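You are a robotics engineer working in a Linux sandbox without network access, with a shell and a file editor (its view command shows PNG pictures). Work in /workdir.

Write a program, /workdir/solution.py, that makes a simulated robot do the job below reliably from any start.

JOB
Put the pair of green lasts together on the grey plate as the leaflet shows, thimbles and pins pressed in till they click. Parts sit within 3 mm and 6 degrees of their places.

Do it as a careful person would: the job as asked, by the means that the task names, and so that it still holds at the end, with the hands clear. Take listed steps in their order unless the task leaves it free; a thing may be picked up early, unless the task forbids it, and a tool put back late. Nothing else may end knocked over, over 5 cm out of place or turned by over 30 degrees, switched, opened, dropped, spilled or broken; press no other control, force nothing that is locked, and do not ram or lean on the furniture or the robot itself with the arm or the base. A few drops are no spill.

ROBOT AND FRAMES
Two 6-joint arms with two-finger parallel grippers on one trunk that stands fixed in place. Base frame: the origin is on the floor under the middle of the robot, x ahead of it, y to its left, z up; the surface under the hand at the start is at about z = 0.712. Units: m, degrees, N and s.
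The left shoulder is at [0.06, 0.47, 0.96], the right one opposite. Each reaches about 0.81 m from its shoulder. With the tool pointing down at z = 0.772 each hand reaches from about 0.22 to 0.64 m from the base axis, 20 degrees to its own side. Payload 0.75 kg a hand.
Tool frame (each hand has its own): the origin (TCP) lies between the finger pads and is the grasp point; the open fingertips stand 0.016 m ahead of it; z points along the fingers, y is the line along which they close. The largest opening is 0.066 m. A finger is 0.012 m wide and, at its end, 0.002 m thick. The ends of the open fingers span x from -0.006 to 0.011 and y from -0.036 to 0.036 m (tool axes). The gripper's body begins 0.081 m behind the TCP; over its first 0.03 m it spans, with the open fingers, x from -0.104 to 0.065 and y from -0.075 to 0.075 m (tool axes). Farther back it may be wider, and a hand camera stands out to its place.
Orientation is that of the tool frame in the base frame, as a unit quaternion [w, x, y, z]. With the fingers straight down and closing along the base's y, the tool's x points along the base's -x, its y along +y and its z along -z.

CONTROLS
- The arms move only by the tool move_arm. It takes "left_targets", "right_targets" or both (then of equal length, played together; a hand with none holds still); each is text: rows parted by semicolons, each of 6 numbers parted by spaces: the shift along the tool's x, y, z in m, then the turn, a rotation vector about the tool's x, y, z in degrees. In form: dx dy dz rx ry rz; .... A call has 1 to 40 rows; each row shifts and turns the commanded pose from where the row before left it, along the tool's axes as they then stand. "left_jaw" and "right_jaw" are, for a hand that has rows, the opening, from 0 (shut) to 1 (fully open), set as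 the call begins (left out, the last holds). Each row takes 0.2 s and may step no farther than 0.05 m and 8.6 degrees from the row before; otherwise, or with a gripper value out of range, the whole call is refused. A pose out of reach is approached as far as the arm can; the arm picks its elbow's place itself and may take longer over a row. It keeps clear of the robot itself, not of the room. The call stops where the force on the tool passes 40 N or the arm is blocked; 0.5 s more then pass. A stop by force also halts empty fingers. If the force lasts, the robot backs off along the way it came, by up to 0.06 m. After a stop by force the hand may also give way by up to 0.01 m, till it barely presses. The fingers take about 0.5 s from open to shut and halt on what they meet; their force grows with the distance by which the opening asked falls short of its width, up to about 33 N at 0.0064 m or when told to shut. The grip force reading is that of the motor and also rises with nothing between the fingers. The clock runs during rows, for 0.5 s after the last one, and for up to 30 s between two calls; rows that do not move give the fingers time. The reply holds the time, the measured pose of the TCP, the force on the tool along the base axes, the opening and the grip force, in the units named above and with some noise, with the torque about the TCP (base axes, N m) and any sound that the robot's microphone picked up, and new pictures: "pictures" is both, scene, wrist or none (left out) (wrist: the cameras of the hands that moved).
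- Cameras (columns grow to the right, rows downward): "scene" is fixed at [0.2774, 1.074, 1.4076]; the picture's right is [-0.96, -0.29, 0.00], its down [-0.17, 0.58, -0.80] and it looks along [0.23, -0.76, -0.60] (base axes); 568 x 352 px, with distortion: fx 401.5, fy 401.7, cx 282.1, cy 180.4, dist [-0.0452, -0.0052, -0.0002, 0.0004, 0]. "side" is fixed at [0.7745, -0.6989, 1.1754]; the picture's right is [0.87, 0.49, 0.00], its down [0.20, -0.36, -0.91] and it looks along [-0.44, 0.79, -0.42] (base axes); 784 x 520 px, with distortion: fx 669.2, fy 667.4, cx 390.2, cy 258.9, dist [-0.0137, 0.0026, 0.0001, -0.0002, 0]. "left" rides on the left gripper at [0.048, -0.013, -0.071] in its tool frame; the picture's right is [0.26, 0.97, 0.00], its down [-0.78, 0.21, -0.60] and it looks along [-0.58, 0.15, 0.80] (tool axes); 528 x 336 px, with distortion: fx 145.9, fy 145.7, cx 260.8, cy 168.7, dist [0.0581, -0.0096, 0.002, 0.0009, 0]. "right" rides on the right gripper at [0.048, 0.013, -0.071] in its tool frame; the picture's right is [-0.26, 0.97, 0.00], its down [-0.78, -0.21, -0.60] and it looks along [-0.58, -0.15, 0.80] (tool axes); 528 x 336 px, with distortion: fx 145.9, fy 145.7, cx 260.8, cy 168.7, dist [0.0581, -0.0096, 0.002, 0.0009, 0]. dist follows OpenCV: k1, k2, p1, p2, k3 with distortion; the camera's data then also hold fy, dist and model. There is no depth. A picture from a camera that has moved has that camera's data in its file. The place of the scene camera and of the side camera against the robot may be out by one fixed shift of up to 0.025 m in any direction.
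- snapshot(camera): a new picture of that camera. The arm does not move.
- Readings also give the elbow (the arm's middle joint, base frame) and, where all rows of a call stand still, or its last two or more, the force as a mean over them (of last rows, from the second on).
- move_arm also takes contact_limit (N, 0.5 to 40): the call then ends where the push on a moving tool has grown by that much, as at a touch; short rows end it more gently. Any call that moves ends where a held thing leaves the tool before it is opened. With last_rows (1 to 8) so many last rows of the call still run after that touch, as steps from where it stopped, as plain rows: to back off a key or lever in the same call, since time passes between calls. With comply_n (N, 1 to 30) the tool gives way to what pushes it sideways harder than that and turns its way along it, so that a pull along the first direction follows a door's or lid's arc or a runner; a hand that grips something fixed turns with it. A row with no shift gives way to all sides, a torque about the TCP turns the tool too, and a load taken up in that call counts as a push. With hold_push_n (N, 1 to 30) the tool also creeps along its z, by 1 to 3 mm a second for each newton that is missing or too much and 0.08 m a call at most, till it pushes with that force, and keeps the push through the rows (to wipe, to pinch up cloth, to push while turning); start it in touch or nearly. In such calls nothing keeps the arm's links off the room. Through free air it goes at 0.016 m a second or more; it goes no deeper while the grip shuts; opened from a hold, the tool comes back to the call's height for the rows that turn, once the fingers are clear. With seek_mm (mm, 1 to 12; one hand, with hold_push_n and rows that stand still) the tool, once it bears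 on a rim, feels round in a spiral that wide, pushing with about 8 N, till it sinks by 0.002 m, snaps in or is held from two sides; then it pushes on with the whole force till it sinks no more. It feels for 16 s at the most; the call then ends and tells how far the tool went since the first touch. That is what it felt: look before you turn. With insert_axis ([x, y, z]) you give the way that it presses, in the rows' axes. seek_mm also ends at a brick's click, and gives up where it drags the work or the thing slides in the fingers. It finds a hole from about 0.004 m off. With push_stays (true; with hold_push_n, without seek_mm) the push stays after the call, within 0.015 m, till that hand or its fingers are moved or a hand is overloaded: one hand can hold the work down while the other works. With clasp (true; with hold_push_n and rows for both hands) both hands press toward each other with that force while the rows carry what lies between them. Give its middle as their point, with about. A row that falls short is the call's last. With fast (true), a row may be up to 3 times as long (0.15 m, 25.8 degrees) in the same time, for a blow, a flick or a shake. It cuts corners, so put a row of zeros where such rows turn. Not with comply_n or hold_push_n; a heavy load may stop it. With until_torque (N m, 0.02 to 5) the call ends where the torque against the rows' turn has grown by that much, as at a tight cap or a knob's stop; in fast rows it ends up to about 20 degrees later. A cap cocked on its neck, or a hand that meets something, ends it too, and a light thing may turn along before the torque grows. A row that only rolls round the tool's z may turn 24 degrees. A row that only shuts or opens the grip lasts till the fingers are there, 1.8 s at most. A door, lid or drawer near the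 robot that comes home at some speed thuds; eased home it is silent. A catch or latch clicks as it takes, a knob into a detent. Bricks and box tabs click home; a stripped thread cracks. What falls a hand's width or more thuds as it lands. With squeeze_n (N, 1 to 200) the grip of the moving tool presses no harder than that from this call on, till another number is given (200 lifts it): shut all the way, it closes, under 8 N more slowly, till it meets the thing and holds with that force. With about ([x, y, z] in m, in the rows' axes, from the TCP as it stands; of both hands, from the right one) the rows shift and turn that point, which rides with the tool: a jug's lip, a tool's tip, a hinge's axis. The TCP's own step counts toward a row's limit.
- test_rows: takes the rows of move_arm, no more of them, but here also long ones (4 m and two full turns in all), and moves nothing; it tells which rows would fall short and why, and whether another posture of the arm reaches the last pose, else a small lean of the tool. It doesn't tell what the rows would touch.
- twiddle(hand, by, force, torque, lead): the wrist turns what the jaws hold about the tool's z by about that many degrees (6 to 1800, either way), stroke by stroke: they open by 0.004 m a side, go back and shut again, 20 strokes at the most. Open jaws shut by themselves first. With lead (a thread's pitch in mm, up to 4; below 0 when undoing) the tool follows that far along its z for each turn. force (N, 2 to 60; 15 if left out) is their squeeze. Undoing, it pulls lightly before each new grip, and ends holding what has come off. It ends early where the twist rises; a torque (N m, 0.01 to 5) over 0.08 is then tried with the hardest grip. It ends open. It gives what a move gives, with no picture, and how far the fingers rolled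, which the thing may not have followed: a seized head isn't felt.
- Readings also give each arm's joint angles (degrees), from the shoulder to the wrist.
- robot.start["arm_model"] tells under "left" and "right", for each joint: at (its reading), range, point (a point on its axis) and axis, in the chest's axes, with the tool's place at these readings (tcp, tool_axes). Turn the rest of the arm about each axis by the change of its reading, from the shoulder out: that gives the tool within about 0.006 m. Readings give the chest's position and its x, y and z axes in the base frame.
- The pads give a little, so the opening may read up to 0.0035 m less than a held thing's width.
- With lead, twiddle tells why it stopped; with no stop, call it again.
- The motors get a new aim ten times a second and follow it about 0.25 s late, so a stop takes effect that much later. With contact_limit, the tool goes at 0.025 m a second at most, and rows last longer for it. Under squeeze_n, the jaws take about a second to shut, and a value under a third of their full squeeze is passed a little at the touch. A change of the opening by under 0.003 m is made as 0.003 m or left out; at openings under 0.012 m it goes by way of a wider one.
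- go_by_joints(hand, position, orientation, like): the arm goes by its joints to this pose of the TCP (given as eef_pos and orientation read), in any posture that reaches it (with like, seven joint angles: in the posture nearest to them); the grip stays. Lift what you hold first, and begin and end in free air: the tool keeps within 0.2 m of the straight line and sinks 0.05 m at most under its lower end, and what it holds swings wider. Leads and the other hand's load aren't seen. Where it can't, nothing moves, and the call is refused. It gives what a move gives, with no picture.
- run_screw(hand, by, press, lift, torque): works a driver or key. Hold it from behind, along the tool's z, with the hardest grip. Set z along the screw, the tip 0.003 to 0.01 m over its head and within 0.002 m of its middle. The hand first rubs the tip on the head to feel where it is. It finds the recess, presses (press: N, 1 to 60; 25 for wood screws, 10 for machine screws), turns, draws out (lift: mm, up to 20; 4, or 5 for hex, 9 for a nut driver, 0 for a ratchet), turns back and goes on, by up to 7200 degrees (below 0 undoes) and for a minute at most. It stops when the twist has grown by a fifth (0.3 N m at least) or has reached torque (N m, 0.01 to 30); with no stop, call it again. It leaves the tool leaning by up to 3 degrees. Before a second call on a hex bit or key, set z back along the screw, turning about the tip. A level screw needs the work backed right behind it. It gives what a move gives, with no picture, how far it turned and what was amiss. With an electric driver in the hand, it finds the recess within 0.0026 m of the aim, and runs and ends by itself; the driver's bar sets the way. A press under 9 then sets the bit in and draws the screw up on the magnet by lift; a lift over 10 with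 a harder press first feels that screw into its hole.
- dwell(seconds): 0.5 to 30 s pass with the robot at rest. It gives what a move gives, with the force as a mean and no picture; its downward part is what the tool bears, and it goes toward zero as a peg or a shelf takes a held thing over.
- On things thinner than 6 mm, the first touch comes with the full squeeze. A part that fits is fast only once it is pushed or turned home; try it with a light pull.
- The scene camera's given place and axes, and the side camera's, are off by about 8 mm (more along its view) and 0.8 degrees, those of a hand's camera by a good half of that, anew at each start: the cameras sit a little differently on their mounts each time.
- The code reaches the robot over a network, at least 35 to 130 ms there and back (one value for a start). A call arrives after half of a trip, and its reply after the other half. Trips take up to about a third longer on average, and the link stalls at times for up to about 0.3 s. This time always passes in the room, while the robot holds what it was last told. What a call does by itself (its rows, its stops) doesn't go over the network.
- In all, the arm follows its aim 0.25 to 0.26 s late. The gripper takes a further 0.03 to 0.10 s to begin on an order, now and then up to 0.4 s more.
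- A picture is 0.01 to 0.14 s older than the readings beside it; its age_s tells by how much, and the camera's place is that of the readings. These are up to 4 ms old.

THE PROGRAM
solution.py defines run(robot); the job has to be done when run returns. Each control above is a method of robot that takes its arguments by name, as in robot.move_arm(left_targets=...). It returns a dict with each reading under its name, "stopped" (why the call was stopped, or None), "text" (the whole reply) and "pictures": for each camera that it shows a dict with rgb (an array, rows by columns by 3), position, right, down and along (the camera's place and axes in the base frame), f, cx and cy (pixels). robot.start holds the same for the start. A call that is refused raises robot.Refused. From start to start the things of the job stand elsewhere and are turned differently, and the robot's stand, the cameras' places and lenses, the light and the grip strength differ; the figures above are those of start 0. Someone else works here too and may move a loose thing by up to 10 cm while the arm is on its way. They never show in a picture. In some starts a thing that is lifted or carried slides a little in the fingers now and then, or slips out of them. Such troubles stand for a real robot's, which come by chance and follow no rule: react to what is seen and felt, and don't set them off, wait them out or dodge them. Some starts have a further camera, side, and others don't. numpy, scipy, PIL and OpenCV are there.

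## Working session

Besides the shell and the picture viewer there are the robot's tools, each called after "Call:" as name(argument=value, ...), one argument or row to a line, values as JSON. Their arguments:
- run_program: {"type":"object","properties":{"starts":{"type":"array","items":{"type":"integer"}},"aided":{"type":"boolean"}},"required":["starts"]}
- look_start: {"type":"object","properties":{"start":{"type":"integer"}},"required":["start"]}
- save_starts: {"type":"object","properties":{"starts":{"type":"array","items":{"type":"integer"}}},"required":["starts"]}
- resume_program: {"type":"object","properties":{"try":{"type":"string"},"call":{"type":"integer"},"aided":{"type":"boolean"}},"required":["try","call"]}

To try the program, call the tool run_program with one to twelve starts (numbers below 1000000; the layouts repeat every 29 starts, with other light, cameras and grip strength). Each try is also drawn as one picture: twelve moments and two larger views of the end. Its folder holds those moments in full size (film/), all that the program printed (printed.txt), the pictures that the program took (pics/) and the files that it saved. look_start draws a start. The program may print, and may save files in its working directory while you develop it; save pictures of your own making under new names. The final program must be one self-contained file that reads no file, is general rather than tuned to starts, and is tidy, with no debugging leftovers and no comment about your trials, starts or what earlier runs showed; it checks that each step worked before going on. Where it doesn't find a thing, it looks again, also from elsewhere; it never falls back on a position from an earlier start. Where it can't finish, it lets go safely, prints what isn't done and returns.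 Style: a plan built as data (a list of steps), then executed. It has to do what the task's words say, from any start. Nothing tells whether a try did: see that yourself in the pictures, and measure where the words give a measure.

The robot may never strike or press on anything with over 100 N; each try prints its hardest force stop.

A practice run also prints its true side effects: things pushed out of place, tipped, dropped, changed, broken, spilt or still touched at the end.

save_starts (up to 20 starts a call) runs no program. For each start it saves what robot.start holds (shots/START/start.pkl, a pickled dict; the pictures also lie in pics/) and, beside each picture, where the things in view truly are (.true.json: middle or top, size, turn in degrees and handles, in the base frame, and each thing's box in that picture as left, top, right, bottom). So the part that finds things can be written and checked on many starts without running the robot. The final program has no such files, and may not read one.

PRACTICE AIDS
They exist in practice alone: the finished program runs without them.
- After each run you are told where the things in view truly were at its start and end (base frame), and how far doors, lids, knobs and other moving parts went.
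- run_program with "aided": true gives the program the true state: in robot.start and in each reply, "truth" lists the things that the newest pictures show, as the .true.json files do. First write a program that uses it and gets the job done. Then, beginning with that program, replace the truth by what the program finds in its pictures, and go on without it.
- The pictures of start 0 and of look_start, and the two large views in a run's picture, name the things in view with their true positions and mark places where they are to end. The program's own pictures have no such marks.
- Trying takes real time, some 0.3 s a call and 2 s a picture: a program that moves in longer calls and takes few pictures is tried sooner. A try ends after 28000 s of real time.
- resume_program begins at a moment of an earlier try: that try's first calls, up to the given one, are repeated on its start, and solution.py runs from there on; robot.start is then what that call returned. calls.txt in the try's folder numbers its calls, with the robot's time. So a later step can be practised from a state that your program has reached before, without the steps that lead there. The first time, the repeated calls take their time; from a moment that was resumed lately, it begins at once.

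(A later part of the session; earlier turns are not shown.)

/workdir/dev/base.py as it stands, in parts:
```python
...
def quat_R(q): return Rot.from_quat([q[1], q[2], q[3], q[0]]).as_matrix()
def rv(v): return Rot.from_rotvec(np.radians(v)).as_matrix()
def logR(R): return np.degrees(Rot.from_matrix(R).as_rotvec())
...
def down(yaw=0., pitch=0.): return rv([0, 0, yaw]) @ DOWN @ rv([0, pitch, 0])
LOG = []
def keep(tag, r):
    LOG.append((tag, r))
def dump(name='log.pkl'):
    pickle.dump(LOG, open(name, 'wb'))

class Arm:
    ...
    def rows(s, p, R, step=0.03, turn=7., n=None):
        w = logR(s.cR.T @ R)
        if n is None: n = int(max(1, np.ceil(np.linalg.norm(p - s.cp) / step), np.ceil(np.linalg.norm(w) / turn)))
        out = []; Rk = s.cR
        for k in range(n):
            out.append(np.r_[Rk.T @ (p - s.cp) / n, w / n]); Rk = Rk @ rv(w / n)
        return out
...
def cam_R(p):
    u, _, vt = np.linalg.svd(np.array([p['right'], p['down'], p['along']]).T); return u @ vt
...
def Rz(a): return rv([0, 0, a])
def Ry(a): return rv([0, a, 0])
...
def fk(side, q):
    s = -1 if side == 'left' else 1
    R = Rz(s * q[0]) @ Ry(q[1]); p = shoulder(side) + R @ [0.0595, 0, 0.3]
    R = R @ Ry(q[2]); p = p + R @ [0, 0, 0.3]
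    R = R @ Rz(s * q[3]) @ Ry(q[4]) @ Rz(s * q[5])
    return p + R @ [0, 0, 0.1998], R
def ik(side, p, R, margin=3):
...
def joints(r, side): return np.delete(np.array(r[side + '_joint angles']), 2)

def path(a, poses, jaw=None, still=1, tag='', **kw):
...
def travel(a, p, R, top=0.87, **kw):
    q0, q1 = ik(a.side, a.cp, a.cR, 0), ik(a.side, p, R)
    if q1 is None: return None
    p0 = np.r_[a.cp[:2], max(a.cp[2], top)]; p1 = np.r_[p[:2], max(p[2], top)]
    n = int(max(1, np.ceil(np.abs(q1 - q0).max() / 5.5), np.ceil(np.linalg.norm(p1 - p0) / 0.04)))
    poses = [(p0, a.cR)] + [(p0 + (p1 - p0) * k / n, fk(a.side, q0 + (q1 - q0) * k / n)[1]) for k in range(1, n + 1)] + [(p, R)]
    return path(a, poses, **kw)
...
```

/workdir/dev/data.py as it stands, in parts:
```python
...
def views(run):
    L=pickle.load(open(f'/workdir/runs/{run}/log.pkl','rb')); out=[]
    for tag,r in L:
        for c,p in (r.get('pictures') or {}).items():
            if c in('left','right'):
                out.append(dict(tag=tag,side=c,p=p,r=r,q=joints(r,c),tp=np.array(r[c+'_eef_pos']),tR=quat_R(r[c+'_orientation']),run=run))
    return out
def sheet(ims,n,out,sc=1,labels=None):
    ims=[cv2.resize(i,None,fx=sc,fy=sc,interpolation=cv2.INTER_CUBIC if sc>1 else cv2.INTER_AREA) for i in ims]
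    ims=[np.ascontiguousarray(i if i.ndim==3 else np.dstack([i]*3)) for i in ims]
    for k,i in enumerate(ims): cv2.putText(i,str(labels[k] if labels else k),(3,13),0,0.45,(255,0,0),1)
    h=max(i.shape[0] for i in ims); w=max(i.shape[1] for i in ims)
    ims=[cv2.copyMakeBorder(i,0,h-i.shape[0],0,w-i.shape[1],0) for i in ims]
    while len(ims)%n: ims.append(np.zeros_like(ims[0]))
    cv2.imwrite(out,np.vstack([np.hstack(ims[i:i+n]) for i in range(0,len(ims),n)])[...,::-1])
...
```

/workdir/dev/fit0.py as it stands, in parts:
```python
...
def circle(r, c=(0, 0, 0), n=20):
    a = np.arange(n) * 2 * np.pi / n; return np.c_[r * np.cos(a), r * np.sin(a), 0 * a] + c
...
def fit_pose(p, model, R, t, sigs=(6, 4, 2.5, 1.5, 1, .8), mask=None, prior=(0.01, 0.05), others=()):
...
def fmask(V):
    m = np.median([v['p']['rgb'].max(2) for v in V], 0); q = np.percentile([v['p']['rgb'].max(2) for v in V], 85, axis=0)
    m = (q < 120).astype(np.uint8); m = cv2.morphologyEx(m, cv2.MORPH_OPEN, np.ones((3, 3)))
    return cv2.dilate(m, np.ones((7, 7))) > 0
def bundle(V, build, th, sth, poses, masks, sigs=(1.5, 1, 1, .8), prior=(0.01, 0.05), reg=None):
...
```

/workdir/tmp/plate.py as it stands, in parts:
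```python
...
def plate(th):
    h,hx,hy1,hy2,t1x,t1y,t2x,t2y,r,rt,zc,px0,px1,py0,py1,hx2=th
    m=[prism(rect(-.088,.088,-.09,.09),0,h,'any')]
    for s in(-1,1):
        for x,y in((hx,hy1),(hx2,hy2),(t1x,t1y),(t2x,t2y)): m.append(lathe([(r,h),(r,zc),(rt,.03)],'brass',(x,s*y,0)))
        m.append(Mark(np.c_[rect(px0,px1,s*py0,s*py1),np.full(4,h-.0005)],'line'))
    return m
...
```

View /workdir/tmp/a.png

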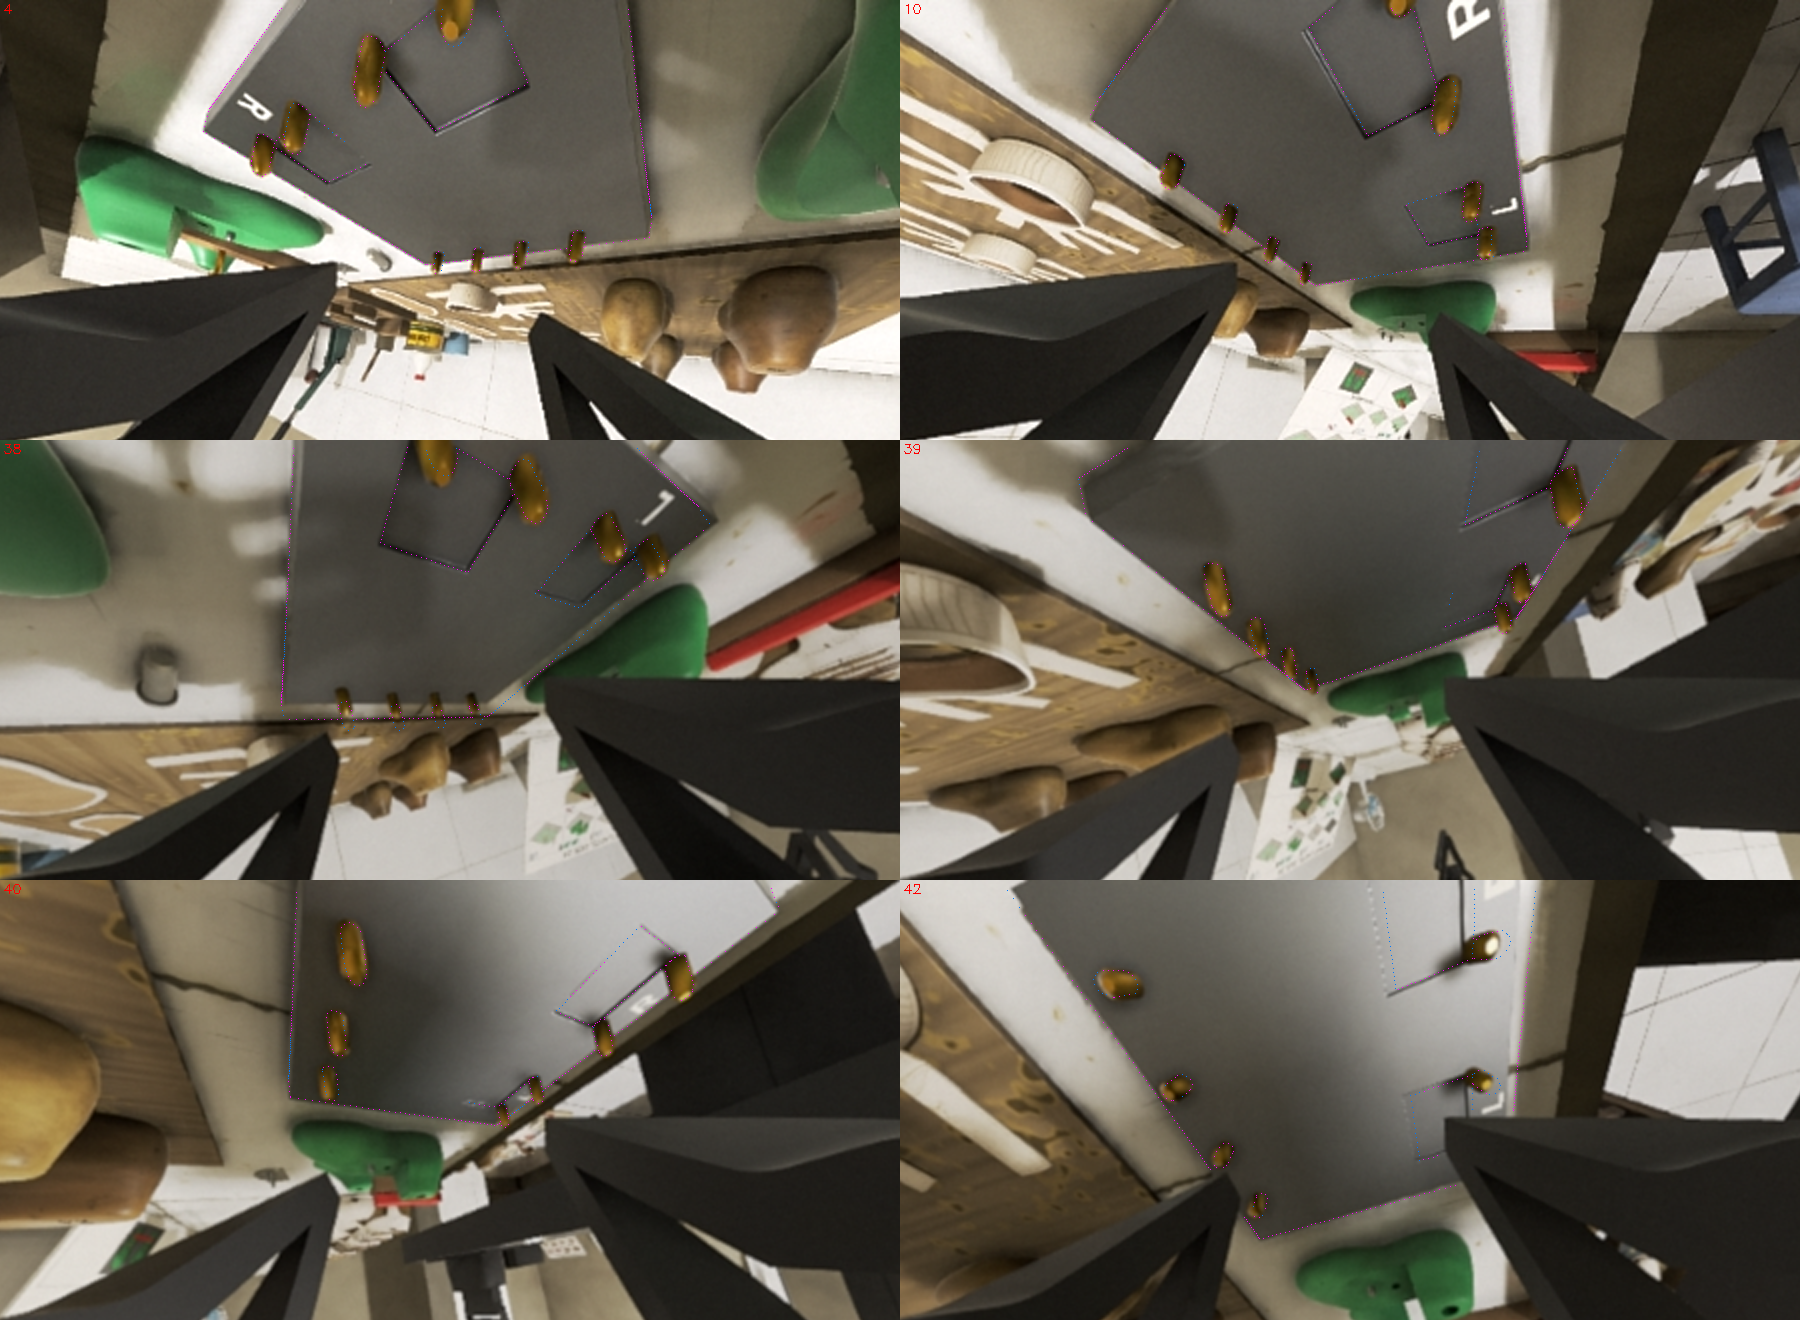

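```bash
cd /workdir; cat > tmp/plate2.py <<'E'
import sys; sys.path.insert(0,'dev'); sys.path.insert(0,'tmp')
from fit0 import *
from plate import plate
th,P=pickle.load(open('tmp/plate.pkl','rb'))
VV=[];PP=[];MM=[];CC=[]
for run,c in(('006_start11',[.354,.02,.712]),('005_start0',[.454,.02,.712]),('004_start0',[.454,.02,.712])):
  V=views(run); M={s:fmask([v for v in V if v['side']==s]) for s in('left','right')}
  for i,v in enumerate(V):
    if v['tag'] not in('plate','pocket','start'): continue
    p=v['p']; best=None; m=plate(th); pegs=[s for s in m if s.cue=='brass']
    for trial in range(14):
        R=cam_R(p).T; t=R@(np.array(c)-p['position'])
        dR=rv(np.random.randn(3)*2); R=dR@R; t=dR@t+np.random.randn(3)*.004
        r=fit_pose(p,pegs,R,t,(12,9,6,4,3,2),M[v['side']],prior=(.02,.1))
        r=fit_pose(p,m,*r[:2],(2,1.5,1,.8,.8),M[v['side']],prior=(.02,.1))
        sc=r[2]+r[3]['w'][r[3]['cue']==3].mean() if r[2] else 0
        if best is None or sc>best[0]: best=sc,r
    print(i,round(best[0],2),end='; '); v['i']=i; v['c']=np.array(c)
    if best[0]>1.25: VV.append(v);PP.append(best[1][:2]);MM.append(M[v['side']])
th,s=bundle(VV,plate,th,[.003]*len(th),PP,MM,(1,1,.8,.8,.7,.7,.7))
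print('\n',th*1e3,[round(float(v['rms']),2) for v in VV])
pickle.dump((th,VV,PP),open('tmp/plate2.pkl','wb'))
E
python3 tmp/plate2.py
cat > tmp/kin.py <<'E'
import sys; sys.path.insert(0,'dev')
from fit0 import *
from scipy.optimize import least_squares
np.set_printoptions(precision=2)
th,VV,PP=pickle.load(open('tmp/plate2.pkl','rb'))
def torque(side,q):
        def U(q):
            s=-1 if side=='left' else 1
            R = Rz(s * q[0]) @ Ry(q[1]); p = R @ [0.0595, 0, 0.3]; u=0.8*(R@[.02,0,.2])[2]
            R = R @ Ry(q[2]); u+=0.75*(p+R@[0,0,.15])[2]; p = p + R @ [0, 0, 0.3]
            R = R @ Rz(s * q[3]) @ Ry(q[4]) @ Rz(s * q[5]); return 9.81*(u+0.8*(p+R@[-.005,0,.09])[2])
        return np.array([-(U(q+1e-3*e)-U(q))/np.radians(1e-3) for e in np.eye(6)])
for st in('start11','start0'):
  for side in('left','right'):
    D=[]
    for v,(R,t) in zip(VV,PP):
        if v['side']!=side or not v['run'].endswith(st): continue
        Rc=R.T; pc=v['c']-R.T@t; p=v['p']
        q=ik(side,v['tp'],v['tR'],0); q=v['q'] if q is None else q
        D.append((q,pc,Rc,v['tR'].T@(p['position']-v['tp']),v['tR'].T@cam_R(p),v))
    T=[torque(side,d[0]) for d in D]
    for mode in(0,1):
        def res(x):
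            out=[]
            for (q,pc,Rc,mp,mR,v),tq in zip(D,T):
                dq=x[:6]+(mode>=1)*x[12:18]*tq
                p,R=fk(side,q+dq); out.append(np.r_[(p+R@(mp+x[6:9]*1e-3)-pc)*1e3,logR(R@rv(x[9:12])@mR@Rc.T)*3])
            return np.r_[np.ravel(out),x[:6]*.1,x[6:9]*.1,x[9:12]*.5,x[12:]*.2]
        r=least_squares(res,np.zeros(18),loss='soft_l1'); e=r.fun[:6*len(D)].reshape(-1,6)/[1,1,1,3,3,3]
        print(st,side,mode,'off',r.x[:6],'cam',r.x[6:12],'comp',r.x[12:18],'\n   rms',np.sqrt((e**2).mean(0)))
        if mode==0:
          for ee,d in zip(e,D): print('     ',d[5]['run'][:3],d[5]['tag'],d[5]['i'],ee,d[0].round())
E
python3 tmp/kin.py
```

```text
0 1.53; 1 1.56; 2 1.59; 3 1.49; 4 1.4; 5 1.43; 6 1.3; 7 1.36; 8 1.3; 9 1.41; 10 1.4; 11 1.52; 12 1.49; 13 1.35; 36 1.56; 37 1.55; 38 1.28; 39 1.41; 40 0.82; 41 1.29; 42 1.39; 43 1.5; 44 1.4; 45 1.38; 46 0.81; 0 1.52; 1 1.54; 7 1.64; 8 1.54; 9 1.46; 10 1.6; 11 1.39; 12 1.22; 13 1.43; 14 1.54; 27 1.6; 28 1.46; 29 1.49; 0 1.52; 1 1.54; 3 1.52; 4 1.53; 5 1.49; 
 [ 12.6172 -69.9418  25.1172  61.4754  72.6463  18.5675  69.521   56.5024   3.7759   2.5777  26.2678 -66.8652 -34.4398  22.7235  63.9327 -69.8669] [0.34, 0.41, 0.37, 0.45, 0.5, 0.55, 0.53, 0.48, 0.46, 0.52, 0.59, 0.42, 0.46, 0.51, 0.43, 0.43, 0.57, 0.49, 0.51, 0.51, 0.46, 0.5, 0.44, 0.38, 0.47, 0.36, 0.41, 0.53, 0.38, 0.47, 0.6, 0.38, 0.41, 0.45, 0.52, 0.38, 0.47, 0.51, 0.43, 0.48]
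start11 left 0 off [ 0.52 -0.41  0.35 -2.   -0.01 -0.07] cam [ 2.24  0.82  5.56  0.23  0.21 -0.07] comp [0. 0. 0. 0. 0. 0.] 
   rms [1.5  2.28 1.12 0.44 0.47 0.2 ]
      006 start 1 [-3.58 -6.09  2.79  1.16 -0.58  0.08] [44. 20. 77. -0. 83. 44.]
      006 plate 2 [-1.3  -0.16 -0.75  0.2  -0.33 -0.09] [56. 41. 70. -2. 69. 57.]
      006 plate 3 [-0.03  0.4  -0.46 -0.01  0.03 -0.15] [ 68.  36.  88. -27.  52.  84.]
      006 plate 4 [0.55 0.3  0.91 0.16 0.54 0.07] [  63.   23.  128. -143.   22.  157.]
      006 plate 5 [ 0.1   0.15 -0.22  0.12  0.52  0.44] [  35.   31.  114.   90.   38. -133.]
      006 plate 6 [ 0.41 -3.17 -1.63  0.16  0.76 -0.18] [  35.   53.   63.   43.   78. -114.]
      006 plate 7 [ 1.37  0.55 -0.39 -0.13  0.64 -0.02] [  52.   60.   34.   11.   94. -128.]
      006 plate 8 [ 2.7   2.25  1.35 -0.64  0.57 -0.08] [  56.   63.   29.    3.   99. -163.]
      006 plate 9 [-0.49 -1.86  0.96  0.58 -0.16 -0.04] [ 56.  49.  58.  -0.  74. -34.]
      006 plate 10 [ 1.16  2.48 -0.02 -0.4  -0.12 -0.37] [ 75.  65.  35. -32.  99. 120.]
      006 plate 11 [-1.01  1.87  0.61 -0.31 -0.23 -0.25] [ 64.  65.  27. -11. 102. 142.]
      006 plate 12 [-0.2  -0.93  0.41  0.3  -0.06  0.05] [56. 43. 74. -3. 56. 17.]
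      006 plate 13 [ 1.52 -0.79 -0.79  0.05  0.67 -0.19] [ 52.  48.  64.  13.  65. -83.]
start11 left 1 off [ 0.52  0.21 -0.85 -2.04 -0.4  -0.04] cam [ 1.65  0.76  4.5   0.2   0.14 -0.06] comp [-0.   -0.08  0.47  0.78 -0.95 -0.01] 
   rms [1.33 2.27 0.96 0.45 0.43 0.19]
start11 right 0 off [-0.78 -0.58  0.84  3.97 -1.77  1.56] cam [-5.76 -0.71  0.71 -0.57 -0.73  0.07] comp [0. 0. 0. 0. 0. 0.] 
   rms [2.39 1.52 3.5  0.4  0.34 0.19]
      006 start 0 [  6.09  -3.53 -10.87   1.09   0.43   0.46] [43. 20. 82. -0. 78. 44.]
      006 plate 36 [-0.36  0.05 -0.12  0.   -0.13  0.03] [59. 49. 54. -2. 75. 59.]
      006 plate 37 [ 0.03 -0.61 -0.81  0.01 -0.15 -0.06] [ 70.  42.  76. -26.  58.  82.]
      006 plate 38 [ 0.54 -0.11  0.44 -0.33 -0.05  0.08] [  66.   27.  120. -130.   20.  146.]
      006 plate 39 [-1.21  0.59 -0.07  0.01  0.62 -0.09] [  40.   34.  108.   89.   35. -126.]
      006 plate 41 [ 3.99  0.97 -0.1  -0.31  0.66  0.06] [  60.   67.   20.    2.   98. -160.]
      006 plate 42 [ 0.63  2.53  1.06 -0.32 -0.04 -0.18] [ 58.  60.  37.  -0.  85. -32.]
      006 plate 43 [-0.65  1.56  0.4  -0.14 -0.14  0.23] [ 68.  60.  35. -16.  91. 113.]
      006 plate 44 [ 0.89  0.23  1.56  0.3   0.28 -0.23] [ 62.  59.  39.  -4.  88. 142.]
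      006 plate 45 [-0.55  0.49 -0.28 -0.07 -0.16 -0.06] [59. 50. 59. -3. 63. 20.]
start11 right 1 off [-0.83 -2.41  2.79  3.97 -1.32  1.51] cam [-5.33 -0.66  3.21 -0.57 -0.89  0.05] comp [-0.    0.19 -0.65  1.33  2.09  0.07] 
   rms [2.26 1.61 2.45 0.47 0.27 0.23]
start0 left 0 off [-0.2   0.36 -0.44 -0.47  1.46 -0.27] cam [ 6.31 -1.24 -0.59 -0.01 -0.37 -0.04] comp [0. 0. 0. 0. 0. 0.] 
   rms [1.58 1.8  2.04 0.22 0.4  0.33]
      005 start 1 [-2.83 -4.16 -4.7  -0.01 -0.59  0.51] [51. 11. 80.  0. 90. 51.]
      005 plate 7 [ 1.81 -0.63  0.1   0.41  0.47 -0.  ] [47. 61. 30. -8. 82. 48.]
      005 plate 8 [-0.23  0.02  1.11  0.25  0.38 -0.35] [ 64.  41.  84. -58.  50. 100.]
      005 plate 9 [ 1.65  0.44 -1.56 -0.25  0.02 -0.42] [  27.   43.   93.   85.   52. -125.]
      005 plate 10 [ 1.11 -0.28  0.29  0.41  0.47 -0.14] [47. 65. 30. -8. 78. 48.]
      005 plate 11 [ 0.58  1.04  0.58 -0.17  0.62 -0.01] [ 48.  60.  39. -10.  86. 110.]
      005 pocket 13 [ 2.27  0.52  0.24 -0.02  0.17 -0.66] [  39.   41.   94.   73.   36. -110.]
      005 pocket 14 [-0.45 -1.21  0.26  0.02  0.14  0.04] [  46.   60.   46.   21.   89. -126.]
      004 start 1 [-2.57 -4.23 -4.5   0.01 -0.56  0.5 ] [51. 11. 80.  0. 90. 51.]
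      004 plate 3 [-1.48  0.27 -1.53 -0.26 -0.44  0.24] [48. 35. 76.  0. 70. 47.]
      004 plate 4 [ 0.32 -0.29  0.96  0.15  0.13  0.05] [52. 44. 73.  0. 63. 52.]
      004 plate 5 [-0.12  0.4   0.6   0.05 -0.   -0.04] [54. 51. 63.  0. 65. 54.]
start0 left 1 off [-0.18 -0.9   1.75 -0.53  1.55 -0.27] cam [ 6.36 -0.99 -0.15 -0.14 -0.32 -0.05] comp [-0.    0.15 -0.72 -0.09  0.23  0.  ] 
   rms [1.67 1.54 0.89 0.3  0.51 0.31]
start0 right 0 off [ 0.12  0.22 -0.6  -0.59  0.87  1.99] cam [ 1.13 -3.03 -3.64 -0.43 -0.03  0.19] comp [0. 0. 0. 0. 0. 0.] 
   rms [0.45 1.04 0.78 0.25 0.11 0.17]
      005 start 0 [ 0.28 -0.24 -0.27  0.09 -0.02  0.13] [52. 17. 81.  0. 82. 52.]
      005 plate 27 [-0.89 -0.45  0.22  0.53  0.16 -0.29] [ 66.  44.  72. -53.  55.  95.]
      005 plate 28 [-0.13  2.08  0.87 -0.02 -0.14 -0.13] [  53.   34.  112. -163.   26.  168.]
      005 plate 29 [-0.29 -0.83 -1.42  0.01 -0.12 -0.03] [  31.   46.   87.   85.   49. -121.]
      004 start 0 [ 0.23 -0.34 -0.4   0.11 -0.04  0.13] [52. 17. 81.  0. 82. 52.]
start0 right 1 off [ 0.13  0.31  0.02 -0.64  0.96  1.99] cam [ 1.49 -3.25 -3.63 -0.43  0.15  0.2 ] comp [-0.   -0.01 -0.23 -0.98 -0.06 -0.06] 
   rms [0.21 0.83 0.75 0.2  0.08 0.14]
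```

```bash
cd /workdir; cat > dev/e4.py <<'E'
def run(robot):
    keep('start', robot.start)
    L, R = Arm(robot, 'left'), Arm(robot, 'right')
    def both(qs, tag, still=0, **kw):
        arg = {}
        for a, q in zip((L, R), qs):
            p, Rr = fk(a.side, q); rows = a.rows(p, Rr, n=1) + [np.zeros(6)] * still; a.cp, a.cR = p, Rr
            arg[a.side + '_targets'] = '; '.join(' '.join(f'{v:.6f}' for v in r) for r in rows)
        r = robot.move_arm(**arg, **kw); r['qc'] = qs; keep(tag, r)
    for k, (pl, pr) in enumerate(((([.40, .13, .85], down()), ([.3, -.3, .85], down(40, -20))), (([.42, .25, .85], down(-80, -35)), ([.42, -.12, .85], down(0))))):
        travel(L, np.array(pl[0]), pl[1]); travel(R, np.array(pr[0]), pr[1])
        q = [ik(a.side, a.cp, a.cR) for a in (L, R)]
        amp = np.array([.8, 2.2, 1.2, 1.2, 1.0, 1.0])
        seq = np.r_[np.linspace(0, 1, 6), np.linspace(1, -1, 17)[1:], np.linspace(-1, 1, 17)[1:]]
        for s in seq: both([x + amp * s * [1, 1, -1, 1, 1, 1] for x in q], f'stair{k}')
        for i in range(3): r = robot.dwell(seconds=2); r['qc'] = LOG[-1][1]['qc']; keep(f'dwell{k}', r)
        rng = np.random.default_rng(k)
        for i in range(25): both([x + amp * rng.uniform(-1.3, 1.3, 6) for x in q], f'rand{k}', still=i % 2)
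    travel(L, np.array([.35, .4, .95]), down())
    for jaw in (1, .75, .5, .25, .1, 0):
        r = robot.move_arm(left_targets='0 0 0 0 0 0', right_targets='0 0 0 0 0 0', left_jaw=jaw, right_jaw=jaw, pictures='wrist'); keep('jaw', r); print(jaw, r['left_opening'], r['right_opening'], r['left_grip_force'])
    travel(R, np.array([.40, -.42, .76]), down())
    def say(tag, r): keep(tag, r); print(tag, r['time'], r['right_eef_pos'], r['right_ft_force'], r['stopped'], [l for l in r['text'].split('\n') if not l.startswith(('left', 'right_', 'chest', 'time'))])
    say('touch', robot.move_arm(right_targets='0 0 .02 0 0 0;0 0 .02 0 0 0;0 0 .02 0 0 0', contact_limit=5))
    say('zero', robot.move_arm(right_targets='0 0 0 0 0 0'))
    say('zero', robot.move_arm(right_targets='0 0 0 0 0 0'))
    for i in range(5): say('push', robot.move_arm(right_targets='0 0 .004 0 0 0'))
    say('up', robot.move_arm(right_targets='0 0 -.03 0 0 0;0 0 -.03 0 0 0'))
    say('abs', robot.go_by_joints(hand='right', position=[.40, -.42, .76], orientation=[0, 0, 1, 0]))
    say('zero', robot.move_arm(right_targets='0 0 0 0 0 0'))
    say('hold', robot.move_arm(right_targets=';'.join(['0 0 0 0 0 0'] * 15), hold_push_n=20))
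    say('zero', robot.move_arm(right_targets='0 0 0 0 0 0'))
    say('up', robot.move_arm(right_targets='0 0 -.03 0 0 0;0 0 -.03 0 0 0'))
    print(robot.test_rows(right_targets='0 0 -.03 0 0 0'))
    dump()
E
cat dev/base.py dev/e4.py > solution.py
```

```text
(no output)
```

Call:
run_program(
  starts=[11],
)

```text
start 11: the program ran to its end; ended at 168 s after 159 calls; force stops 2, the hardest at 54 N; side effects: none; picture: runs/007_start11/film.png
truly, at the start (base frame, m): heel plate middle [0.452, 0.287, 0.718], turned -169.0 degrees; left last body middle [0.365, 0.175, 0.744], turned 2.0 degrees; left instep block middle [0.384, 0.25, 0.727], turned 2.0 degrees; heel plate middle [0.438, -0.22, 0.718], turned -11.0 degrees; right last body middle [0.3, -0.161, 0.743], turned 16.0 degrees; right instep block middle [0.329, -0.351, 0.727], turned 138.0 degrees; pair tie middle [0.278, 0.302, 0.734], turned -1.0 degrees; steel thimble middle [0.425, -0.125, 0.719], turned -114.0 degrees; brass pin middle [0.332, -0.275, 0.745], turned -90.0 degrees; steel thimble middle [0.244, -0.26, 0.719], turned 155.0 degrees; brass pin middle [0.376, -0.275, 0.745], turned -90.0 degrees; pin rack middle [0.354, -0.275, 0.723], turned -90.0 degrees; pairing plate middle [0.354, 0.02, 0.727], turned -90.0 degrees; right shoe last middle [0.585, 0.181, 0.749], turned 3.0 degrees; left shoe last middle [0.59, 0.089, 0.749], turned -3.0 degrees; tie rest middle [0.278, 0.302, 0.723], turned -1.0 degrees
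truly, at the end (base frame, m): heel plate middle [0.452, 0.287, 0.718], turned -169.0 degrees; left last body middle [0.365, 0.175, 0.744], turned 2.0 degrees; left instep block middle [0.384, 0.25, 0.727], turned 2.0 degrees; heel plate middle [0.438, -0.22, 0.718], turned -11.0 degrees; right last body middle [0.3, -0.161, 0.743], turned 16.0 degrees; right instep block middle [0.329, -0.351, 0.727], turned 138.0 degrees; pair tie middle [0.278, 0.302, 0.734], turned -1.0 degrees; steel thimble middle [0.425, -0.125, 0.719], turned -114.0 degrees; brass pin middle [0.332, -0.275, 0.745], turned -90.0 degrees; steel thimble middle [0.244, -0.26, 0.719], turned 155.0 degrees; brass pin middle [0.376, -0.275, 0.745], turned -90.0 degrees; pin rack middle [0.354, -0.275, 0.723], turned -90.0 degrees; right outsole middle [0.58, -0.455, 0.718], turned 0.0 degrees; heel strap middle [0.256, 0.404, 0.765], turned to 0.0 degrees (shut 0.0, open 150.0); right shoe last middle [0.307, 0.403, 0.748], turned -2.0 degrees; heel strap middle [0.256, 0.485, 0.765], turned to 0.0 degrees (shut 0.0, open 150.0)
truly, parts that move: heel strap turns from 0 (shut) to 150 (open) degrees: 0 at the start, 0 to 0 on the way, 0 at the end; heel strap turns from 0 (shut) to 150 (open) degrees: 0 at the start, 0 to 0 on the way, 0 at the end; heel strap turns from 0 (shut) to 150 (open) degrees: 0 at the start, 0 to 0 on the way, 0 at the end
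 -0.4159, 0.7273] [-0.9, 0.5, 4.0] None ["right joints allow a turn about the tool's z of: [170.0, -180.0]"]
push 157.8 [0.401, -0.4159, 0.7273] [-1.0, -0.4, 5.9] None ["right joints allow a turn about the tool's z of: [170.0, -180.0]"]
push 158.6 [0.4011, -0.416, 0.7273] [-6.9, -2.0, 15.8] None ["right joints allow a turn about the tool's z of: [170.0, -180.0]"]
push 159.3 [0.4013, -0.4161, 0.7271] [-12.7, -3.6, 30.7] None ["right joints allow a turn about the tool's z of: [170.0, -180.0]"]
push 160.4 [0.4022, -0.4147, 0.7275] [0.9, 0.0, -0.2] stopped in row 1 (right hand): the force on the tool passed its limit at 54 N (the readings are from after the stop); the commanded pose is now the measured one ["right joints allow a turn about the tool's z of: [170.0, -180.0]", 'stops so far: 1, the hardest at 54 N', 'stopped in row 1 (right hand): the force on the tool passed its limit at 54 N (the readings are from after the stop); the commanded pose is now the measured one']
push 161.2 [0.4037, -0.4147, 0.7275] [0.7, -0.1, 3.1] None ["right joints allow a turn about the tool's z of: [170.0, -180.0]", 'stops so far: 1, the hardest at 54 N']
up 162.1 [0.4005, -0.416, 0.7754] [5.3, 1.8, -3.5] None ["right joints allow a turn about the tool's z of: [160.0, -180.0]", 'stops so far: 1, the hardest at 54 N']
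abs 163.0 [0.3991, -0.4192, 0.76] [2.0, 0.4, 2.5] None ['stops so far: 1, the hardest at 54 N']
zero 163.8 [0.399, -0.4195, 0.7595] [0.6, 0.7, 2.4] None ["right joints allow a turn about the tool's z of: [160.0, -180.0]", 'stops so far: 1, the hardest at 54 N']
hold 166.6 [0.3967, -0.4203, 0.7274] [0.2, 0.2, 5.8] stopped in row 10 (right hand): the force on the tool passed its limit at 40 N (the readings are from after the stop); the commanded pose is now the measured one ["right joints allow a turn about the tool's z of: [160.0, -180.0]", 'stops so far: 2, the hardest at 54 N', 'stopped in row 10 (right hand): the force on the tool passed its limit at 40 N (the readings are from after the stop); the commanded pose is now the measured one']
zero 167.3 [0.3966, -0.4202, 0.7274] [3.2, 0.9, -0.3] None ["right joints allow a turn about the tool's z of: [160.0, -180.0]", 'stops so far: 2, the hardest at 54 N']
up 168.3 [0.3942, -0.4205, 0.7835] [2.5, -0.6, -3.3] None ["right joints allow a turn about the tool's z of: [160.0, -180.0]", 'stops so far: 2, the hardest at 54 N']
{'stopped': None, 'text': 'every row is in reach', 'every row is in reach': '', 'pictures': {}}
```

```bash
cd /workdir; cut -c1-330 runs/007_start11/printed.txt | tail -22 | head -12; cat >> dev/data.py <<'E'
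def qfine(r,side):
    q=joints(r,side); q0=q.copy(); p=np.array(r[side+'_eef_pos']); R=quat_R(r[side+'_orientation'])
    def f(q):
        a,b=fk(side,q); return np.r_[(a-p)/1e-4,logR(b@R.T)/.04,(q-q0)/.03]
    for i in range(2):
        f0=f(q); J=np.stack([(f(q+1e-3*e)-f0)/1e-3 for e in np.eye(6)],1); q=q-np.linalg.lstsq(J,f0,rcond=None)[0]
    return q
def plot(series,out,n=3,size=(300,420)):
    ims=[]
    for title,curves in series:
        im=np.full((*size,3),255,np.uint8); xs=np.concatenate([c[0] for c in curves]); ys=np.concatenate([c[1] for c in curves])
        x0,x1,y0,y1=xs.min(),xs.max()+1e-9,ys.min(),ys.max()+1e-9
        T=lambda x,y:(int(20+(x-x0)/(x1-x0)*(size[1]-40)),int(size[0]-20-(y-y0)/(y1-y0)*(size[0]-50)))
        cv2.line(im,T(x0,0),T(x1,0),(200,200,200));cv2.line(im,T(0,y0),T(0,y1),(200,200,200))
        for k,c in enumerate(curves):
            col=[(0,0,200),(200,0,0),(0,150,0),(150,0,150),(0,150,150),(150,150,0)][k%6]; pts=[T(*a) for a in zip(c[0],c[1])]
            for a in pts: cv2.circle(im,a,2,col,-1)
            if len(c)<3: cv2.polylines(im,[np.array(pts)],False,col)
        cv2.putText(im,f'{title} x[{x0:.2f},{x1:.2f}] y[{y0:.2f},{y1:.2f}]',(25,13),0,.42,(0,0,0)); ims.append(im)
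    sheet(ims,n,out)
E
cat > tmp/t.py <<'E'
import sys; sys.path.insert(0,'dev')
from data import *
L=pickle.load(open('runs/007_start11/log.pkl','rb'))
S=[]
for k in(0,1):
  for si,side in enumerate(('left','right')):
    D=[(tag,r['qc'][si],qfine(r,side),r['time']) for tag,r in L if tag in(f'stair{k}',f'dwell{k}',f'rand{k}')]
    qc=np.array([d[1] for d in D]); q=np.array([d[2] for d in D]); print(side,qc[0]); n=41
    for j in range(6):
        mv=np.diff(q[:,j])
        S.append((f'{side[0]}{k} j{j}',[(qc[:n,j]-qc[0,j],q[:n,j]-qc[0,j]),(qc[n:,j]-qc[0,j],q[n:,j]-qc[0,j],1)]))
plot(S,'tmp/a.png',6,(280,320))
E
python3 tmp/t.py
```

```text
1 0.066 0.066 0.1
0.75 0.0502 0.0502 0.1
0.5 0.033 0.033 0.0
0.25 0.0172 0.0172 0.1
0.1 0.0059 0.0059 0.1
0 0.0 0.0 25.7
 right cmd [ 0.4  -0.42  0.76] err mm [4.3 3.9 5.4] rot [ 0.9 -0.6 -0.1] F [1.1, -0.1, 2.6] op 0.0 [  8.4  23.5 121.6   1.5  34.2   7.2] None
touch 155.5 [0.4009, -0.4159, 0.7273] [-0.1, -0.1, 3.4] stopped in row 3 (right hand): the force on the tool changed by as much as was asked; the commanded pose now lies on the row's line, as far along as the tool got ["right joints allow a turn about the tool's z of: [170.0, -180.0]", "stopped in row 3 (right hand): the force o
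zero 156.2 [0.4009, -0.4159, 0.7273] [0.3, -0.1, 3.3] None ["right joints allow a turn about the tool's z of: [170.0, -180.0]"]
zero 157.0 [0.4009, -0.4159, 0.7273] [-0.9, 0.5, 4.0] None ["right joints allow a turn about the tool's z of: [170.0, -180.0]"]
push 157.8 [0.401, -0.4159, 0.7273] [-1.0, -0.4, 5.9] None ["right joints allow a turn about the tool's z of: [170.0, -180.0]"]
push 158.6 [0.4011, -0.416, 0.7273] [-6.9, -2.0, 15.8] None ["right joints allow a turn about the tool's z of: [170.0, -180.0]"]
left [45.     32.446  83.5404  0.     64.0136 45.    ]
right [ 33.8953  -5.6753 144.7481   5.7908  21.13   -11.1429]
left [  17.4858   17.4917  118.1728   53.0221   39.5644 -103.2551]
right [44.1931 36.3361 76.5378  0.     67.1261 44.1931]
```

View /workdir/tmp/a.png

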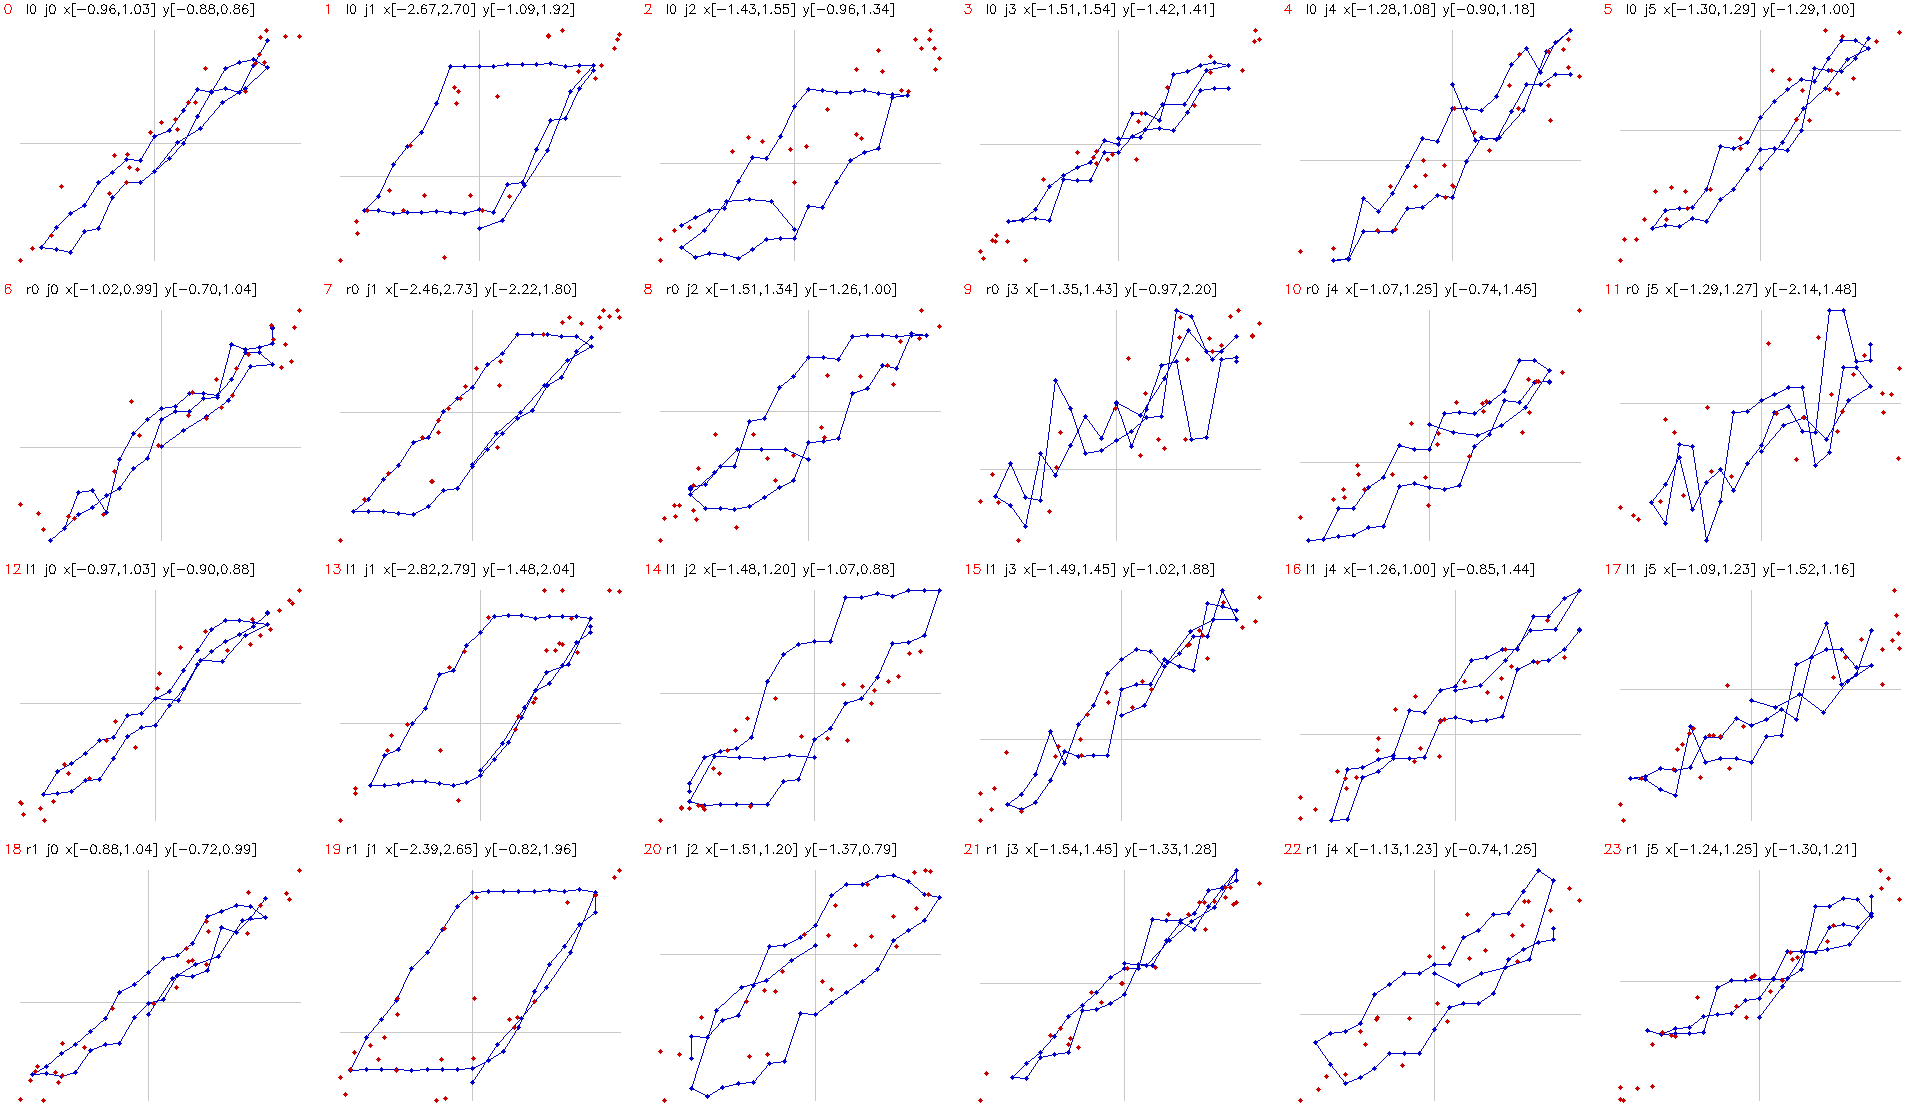

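```bash
cd /workdir; cat > tmp/t.py <<'E'
import sys; sys.path.insert(0,'dev')
from data import *
np.set_printoptions(precision=2)
L=pickle.load(open('runs/007_start11/log.pkl','rb'))
for tag,r in L:
    if tag in('stair0','dwell0'):
        out=[]
        for si,side in enumerate(('left','right')):
            qc=r['qc'][si]; q=qfine(r,side); p,R=fk(side,qc)
            out+=[q-qc,logR(quat_R(r[side+'_orientation'])@R.T)]
        print(r['time'],*out[:3],r['left_ft_force'])
E
python3 tmp/t.py
```

```text
6.3 [-0.21 -0.67 -0.66  0.08  0.68 -0.38] [-0.46 -0.46 -0.11] [ 0.01 -0.9  -0.47  0.93  0.36 -0.74] [0.0, -1.0, 2.6]
7.2 [-0.15 -1.01 -0.13 -0.15 -0.02 -0.32] [-0.7  -0.89 -0.26] [-0.03 -0.81 -0.14  0.51  0.08 -0.54] [1.7, -1.4, 2.4]
8.1 [-0.2  -0.99  0.13  0.02 -0.19 -0.18] [-0.72 -0.76  0.06] [-0.08 -0.87  0.11  0.77 -0.15 -0.62] [-2.1, 1.9, 2.1]
8.9 [-0.17 -0.98  0.34 -0.22 -0.14 -0.18] [-0.4  -0.73 -0.09] [-0.12 -0.85  0.35  1.2  -0.25 -1.16] [-3.6, 3.2, 1.5]
9.7 [-0.22 -0.64  0.29 -0.05  0.18 -0.1 ] [-0.08 -0.13  0.11] [-0.03 -0.84  0.36  0.57 -0.28 -0.75] [-5.2, 3.9, 1.1]
10.5 [-0.22 -0.74  0.37 -0.22  0.18 -0.18] [ 0.   -0.33 -0.04] [-0.17 -1.03  0.39  0.64 -0.13 -0.73] [-5.5, 7.1, 0.0]
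11.4 [-0.06 -0.46  0.11 -0.04  0.19  0.02] [-0.14 -0.18  0.05] [ 0.01 -0.6   0.09  0.58  0.09 -0.31] [0.4, 1.3, 1.1]
12.2 [ 0.02 -0.2   0.    0.08  0.05  0.14] [-0.16 -0.14  0.14] [ 0.11 -0.32 -0.06  0.73  0.21 -0.18] [-3.2, 3.1, 0.2]
12.9 [ 0.07  0.11 -0.16  0.16  0.38  0.09] [0.15 0.36 0.12] [ 0.01 -0.   -0.21  1.36  0.04 -1.39] [-1.8, 1.0, 0.6]
13.7 [-0.01  0.38 -0.34  0.27  0.37 -0.01] [0.12 0.4  0.1 ] [-0.    0.27 -0.34  1.6   0.07 -1.47] [-2.0, 0.5, -0.4]
14.6 [ 0.11  0.65 -0.4  -0.15  0.2   0.13] [ 0.44  0.22 -0.05] [ 0.11  0.54 -0.4   0.29  0.09 -0.11] [4.6, -4.8, -1.3]
15.5 [ 0.05  0.92 -0.45  0.08  0.2   0.16] [0.41 0.49 0.16] [ 0.21  0.49 -0.45  0.43  0.22  0.01] [1.9, -1.7, -2.0]
16.4 [ 0.    1.18 -0.6   0.23  0.34  0.17] [0.49 0.76 0.25] [ 0.21  0.57 -0.53  0.37  0.34  0.02] [4.1, -4.9, -0.4]
17.3 [ 0.06  1.45 -0.75  0.    0.47  0.13] [0.8  0.8  0.11] [ 0.3   0.44 -0.31  0.41  0.12  0.05] [4.9, -4.7, -1.7]
18.1 [-0.03  1.73 -0.57  0.2   0.3   0.01] [0.88 1.07 0.09] [ 0.31  0.52 -0.44  0.41  0.24  0.01] [4.1, -4.6, -2.9]
18.9 [ 0.08  2.   -0.74  0.09  0.44  0.07] [1.19 1.23 0.07] [ 0.31  0.58 -0.57  0.53  0.4   0.11] [5.3, -6.2, -2.2]
19.6 [ 0.08  1.79 -0.63  0.17  0.32  0.21] [0.93 1.16 0.28] [ 0.21  0.41 -0.27  1.3   0.23 -1.16] [6.4, -7.4, -1.2]
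20.4 [ 0.11  1.69 -0.56  0.22  0.2  -0.09] [ 0.78  1.09 -0.09] [-0.09  0.58 -0.37  1.83  0.26 -1.64] [7.2, -8.1, -1.4]
21.2 [ 0.03  1.77 -0.64  0.24  0.17 -0.14] [0.86 1.02 0.  ] [ 0.17  0.46 -0.3   0.33  0.18 -0.04] [5.8, -7.4, -1.9]
22.0 [ 0.07  1.81 -0.75  0.1   0.4  -0.03] [ 0.93  1.06 -0.02] [ 0.26  0.5  -0.47  0.51  0.31  0.11] [6.0, -5.7, -2.7]
22.9 [ 0.07  1.67 -0.38  0.12 -0.01  0.08] [0.89 0.99 0.07] [ 0.09  0.42 -0.29  1.14  0.14 -1.  ] [7.7, -6.5, -0.6]
23.7 [ 0.01  1.76 -0.51  0.26  0.1   0.02] [0.85 1.04 0.16] [ 0.1   0.48 -0.45  0.84  0.26 -0.55] [6.0, -6.8, -2.4]
24.5 [-0.1   1.48 -0.36  0.13 -0.02 -0.07] [0.77 0.76 0.19] [ 0.09  0.2  -0.31  0.56  0.14 -0.39] [5.6, -5.8, -1.8]
25.3 [-0.22  1.18 -0.2  -0.01  0.11 -0.21] [0.82 0.72 0.09] [ 0.1  -0.07 -0.16  0.12  0.04 -0.1 ] [2.7, -2.2, -1.6]
26.1 [-0.17  0.9  -0.01 -0.18 -0.01 -0.25] [ 0.74  0.44 -0.11] [ 0.05 -0.38 -0.    0.97 -0.08 -1.03] [3.8, -3.4, -1.0]
26.8 [-0.24  0.63  0.12  0.17 -0.14 -0.4 ] [ 0.32  0.52 -0.09] [ 0.04 -0.67  0.14  0.53 -0.12 -0.74] [-0.8, 0.4, -1.3]
27.7 [-0.1   0.37  0.26  0.01 -0.06 -0.31] [ 0.47  0.36 -0.18] [-0.01 -0.81  0.29  0.78 -0.24 -0.66] [-3.0, 3.1, -1.9]
28.8 [-0.1   0.08  0.43 -0.14 -0.18 -0.34] [ 0.39  0.09 -0.28] [ 0.05 -0.81  0.21  1.03  0.02 -1.11] [-3.8, 3.2, -2.2]
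29.6 [-0.19 -0.21  0.59  0.06 -0.2  -0.26] [ 0.08  0.16 -0.02] [ 0.02 -1.05  0.38  0.58 -0.08 -0.81] [-4.1, 4.6, -1.1]
30.5 [-0.21 -0.43  0.57 -0.09 -0.33 -0.19] [-0.11 -0.23  0.  ] [ 0.21 -0.94  0.53  0.91 -0.24 -0.66] [-4.8, 4.5, 0.9]
31.3 [-0.21 -0.74  0.42 -0.05 -0.14 -0.31] [-0.31 -0.39 -0.09] [ 0.17 -0.92  0.49  0.18 -0.38 -0.26] [-6.5, 6.4, -0.1]
32.1 [-0.2  -0.65  0.36 -0.11 -0.04 -0.45] [-0.17 -0.31 -0.3 ] [ 0.08 -0.91  0.53  0.53 -0.48 -0.29] [-6.1, 6.7, -0.1]
32.9 [-0.1  -0.9   0.51 -0.25 -0.18 -0.37] [-0.25 -0.59 -0.39] [ 0.07 -0.93  0.38  0.98 -0.22 -0.81] [-4.4, 5.1, 1.2]
33.6 [-0.01 -0.75  0.43 -0.42 -0.06  0.12] [ 0.01 -0.63 -0.02] [-0.02 -1.06  0.5   0.9  -0.24 -0.95] [-4.6, 5.9, 0.5]
34.5 [-0.08 -0.64  0.3  -0.35  0.06 -0.03] [ 0.04 -0.44 -0.11] [ 0.28 -0.9   0.22 -0.33 -0.04  0.85] [-5.3, 6.1, 0.5]
35.3 [-0.21 -0.89  0.44 -0.23 -0.06 -0.16] [-0.16 -0.48 -0.09] [ 0.14 -1.03  0.36 -0.46 -0.18  0.73] [-3.4, 3.8, 1.1]
36.0 [-0.11 -0.76  0.51 -0.36 -0.1  -0.16] [-0.02 -0.52 -0.18] [ 0.05 -0.85  0.34  0.46 -0.12 -0.21] [-6.4, 7.4, 0.3]
37.0 [-0.01 -0.81  0.58 -0.51 -0.22 -0.08] [ 0.   -0.68 -0.27] [-0.01 -0.88  0.45  0.35 -0.24 -0.32] [-5.1, 5.8, 0.9]
39.6 [-0.01 -0.81  0.58 -0.51 -0.22 -0.08] [ 0.   -0.68 -0.27] [ 0.1  -0.88  0.44  0.29 -0.24 -0.07] [-4.8, 5.4, 1.0]
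42.1 [-0.01 -0.81  0.58 -0.51 -0.22 -0.08] [ 0.   -0.68 -0.27] [ 0.1  -0.88  0.44  0.29 -0.24 -0.07] [-4.5, 4.9, 0.8]
44.7 [-0.01 -0.81  0.58 -0.51 -0.22 -0.08] [ 0.   -0.68 -0.27] [ 0.11 -0.88  0.44  0.29 -0.24 -0.07] [-3.6, 4.0, 0.5]
```

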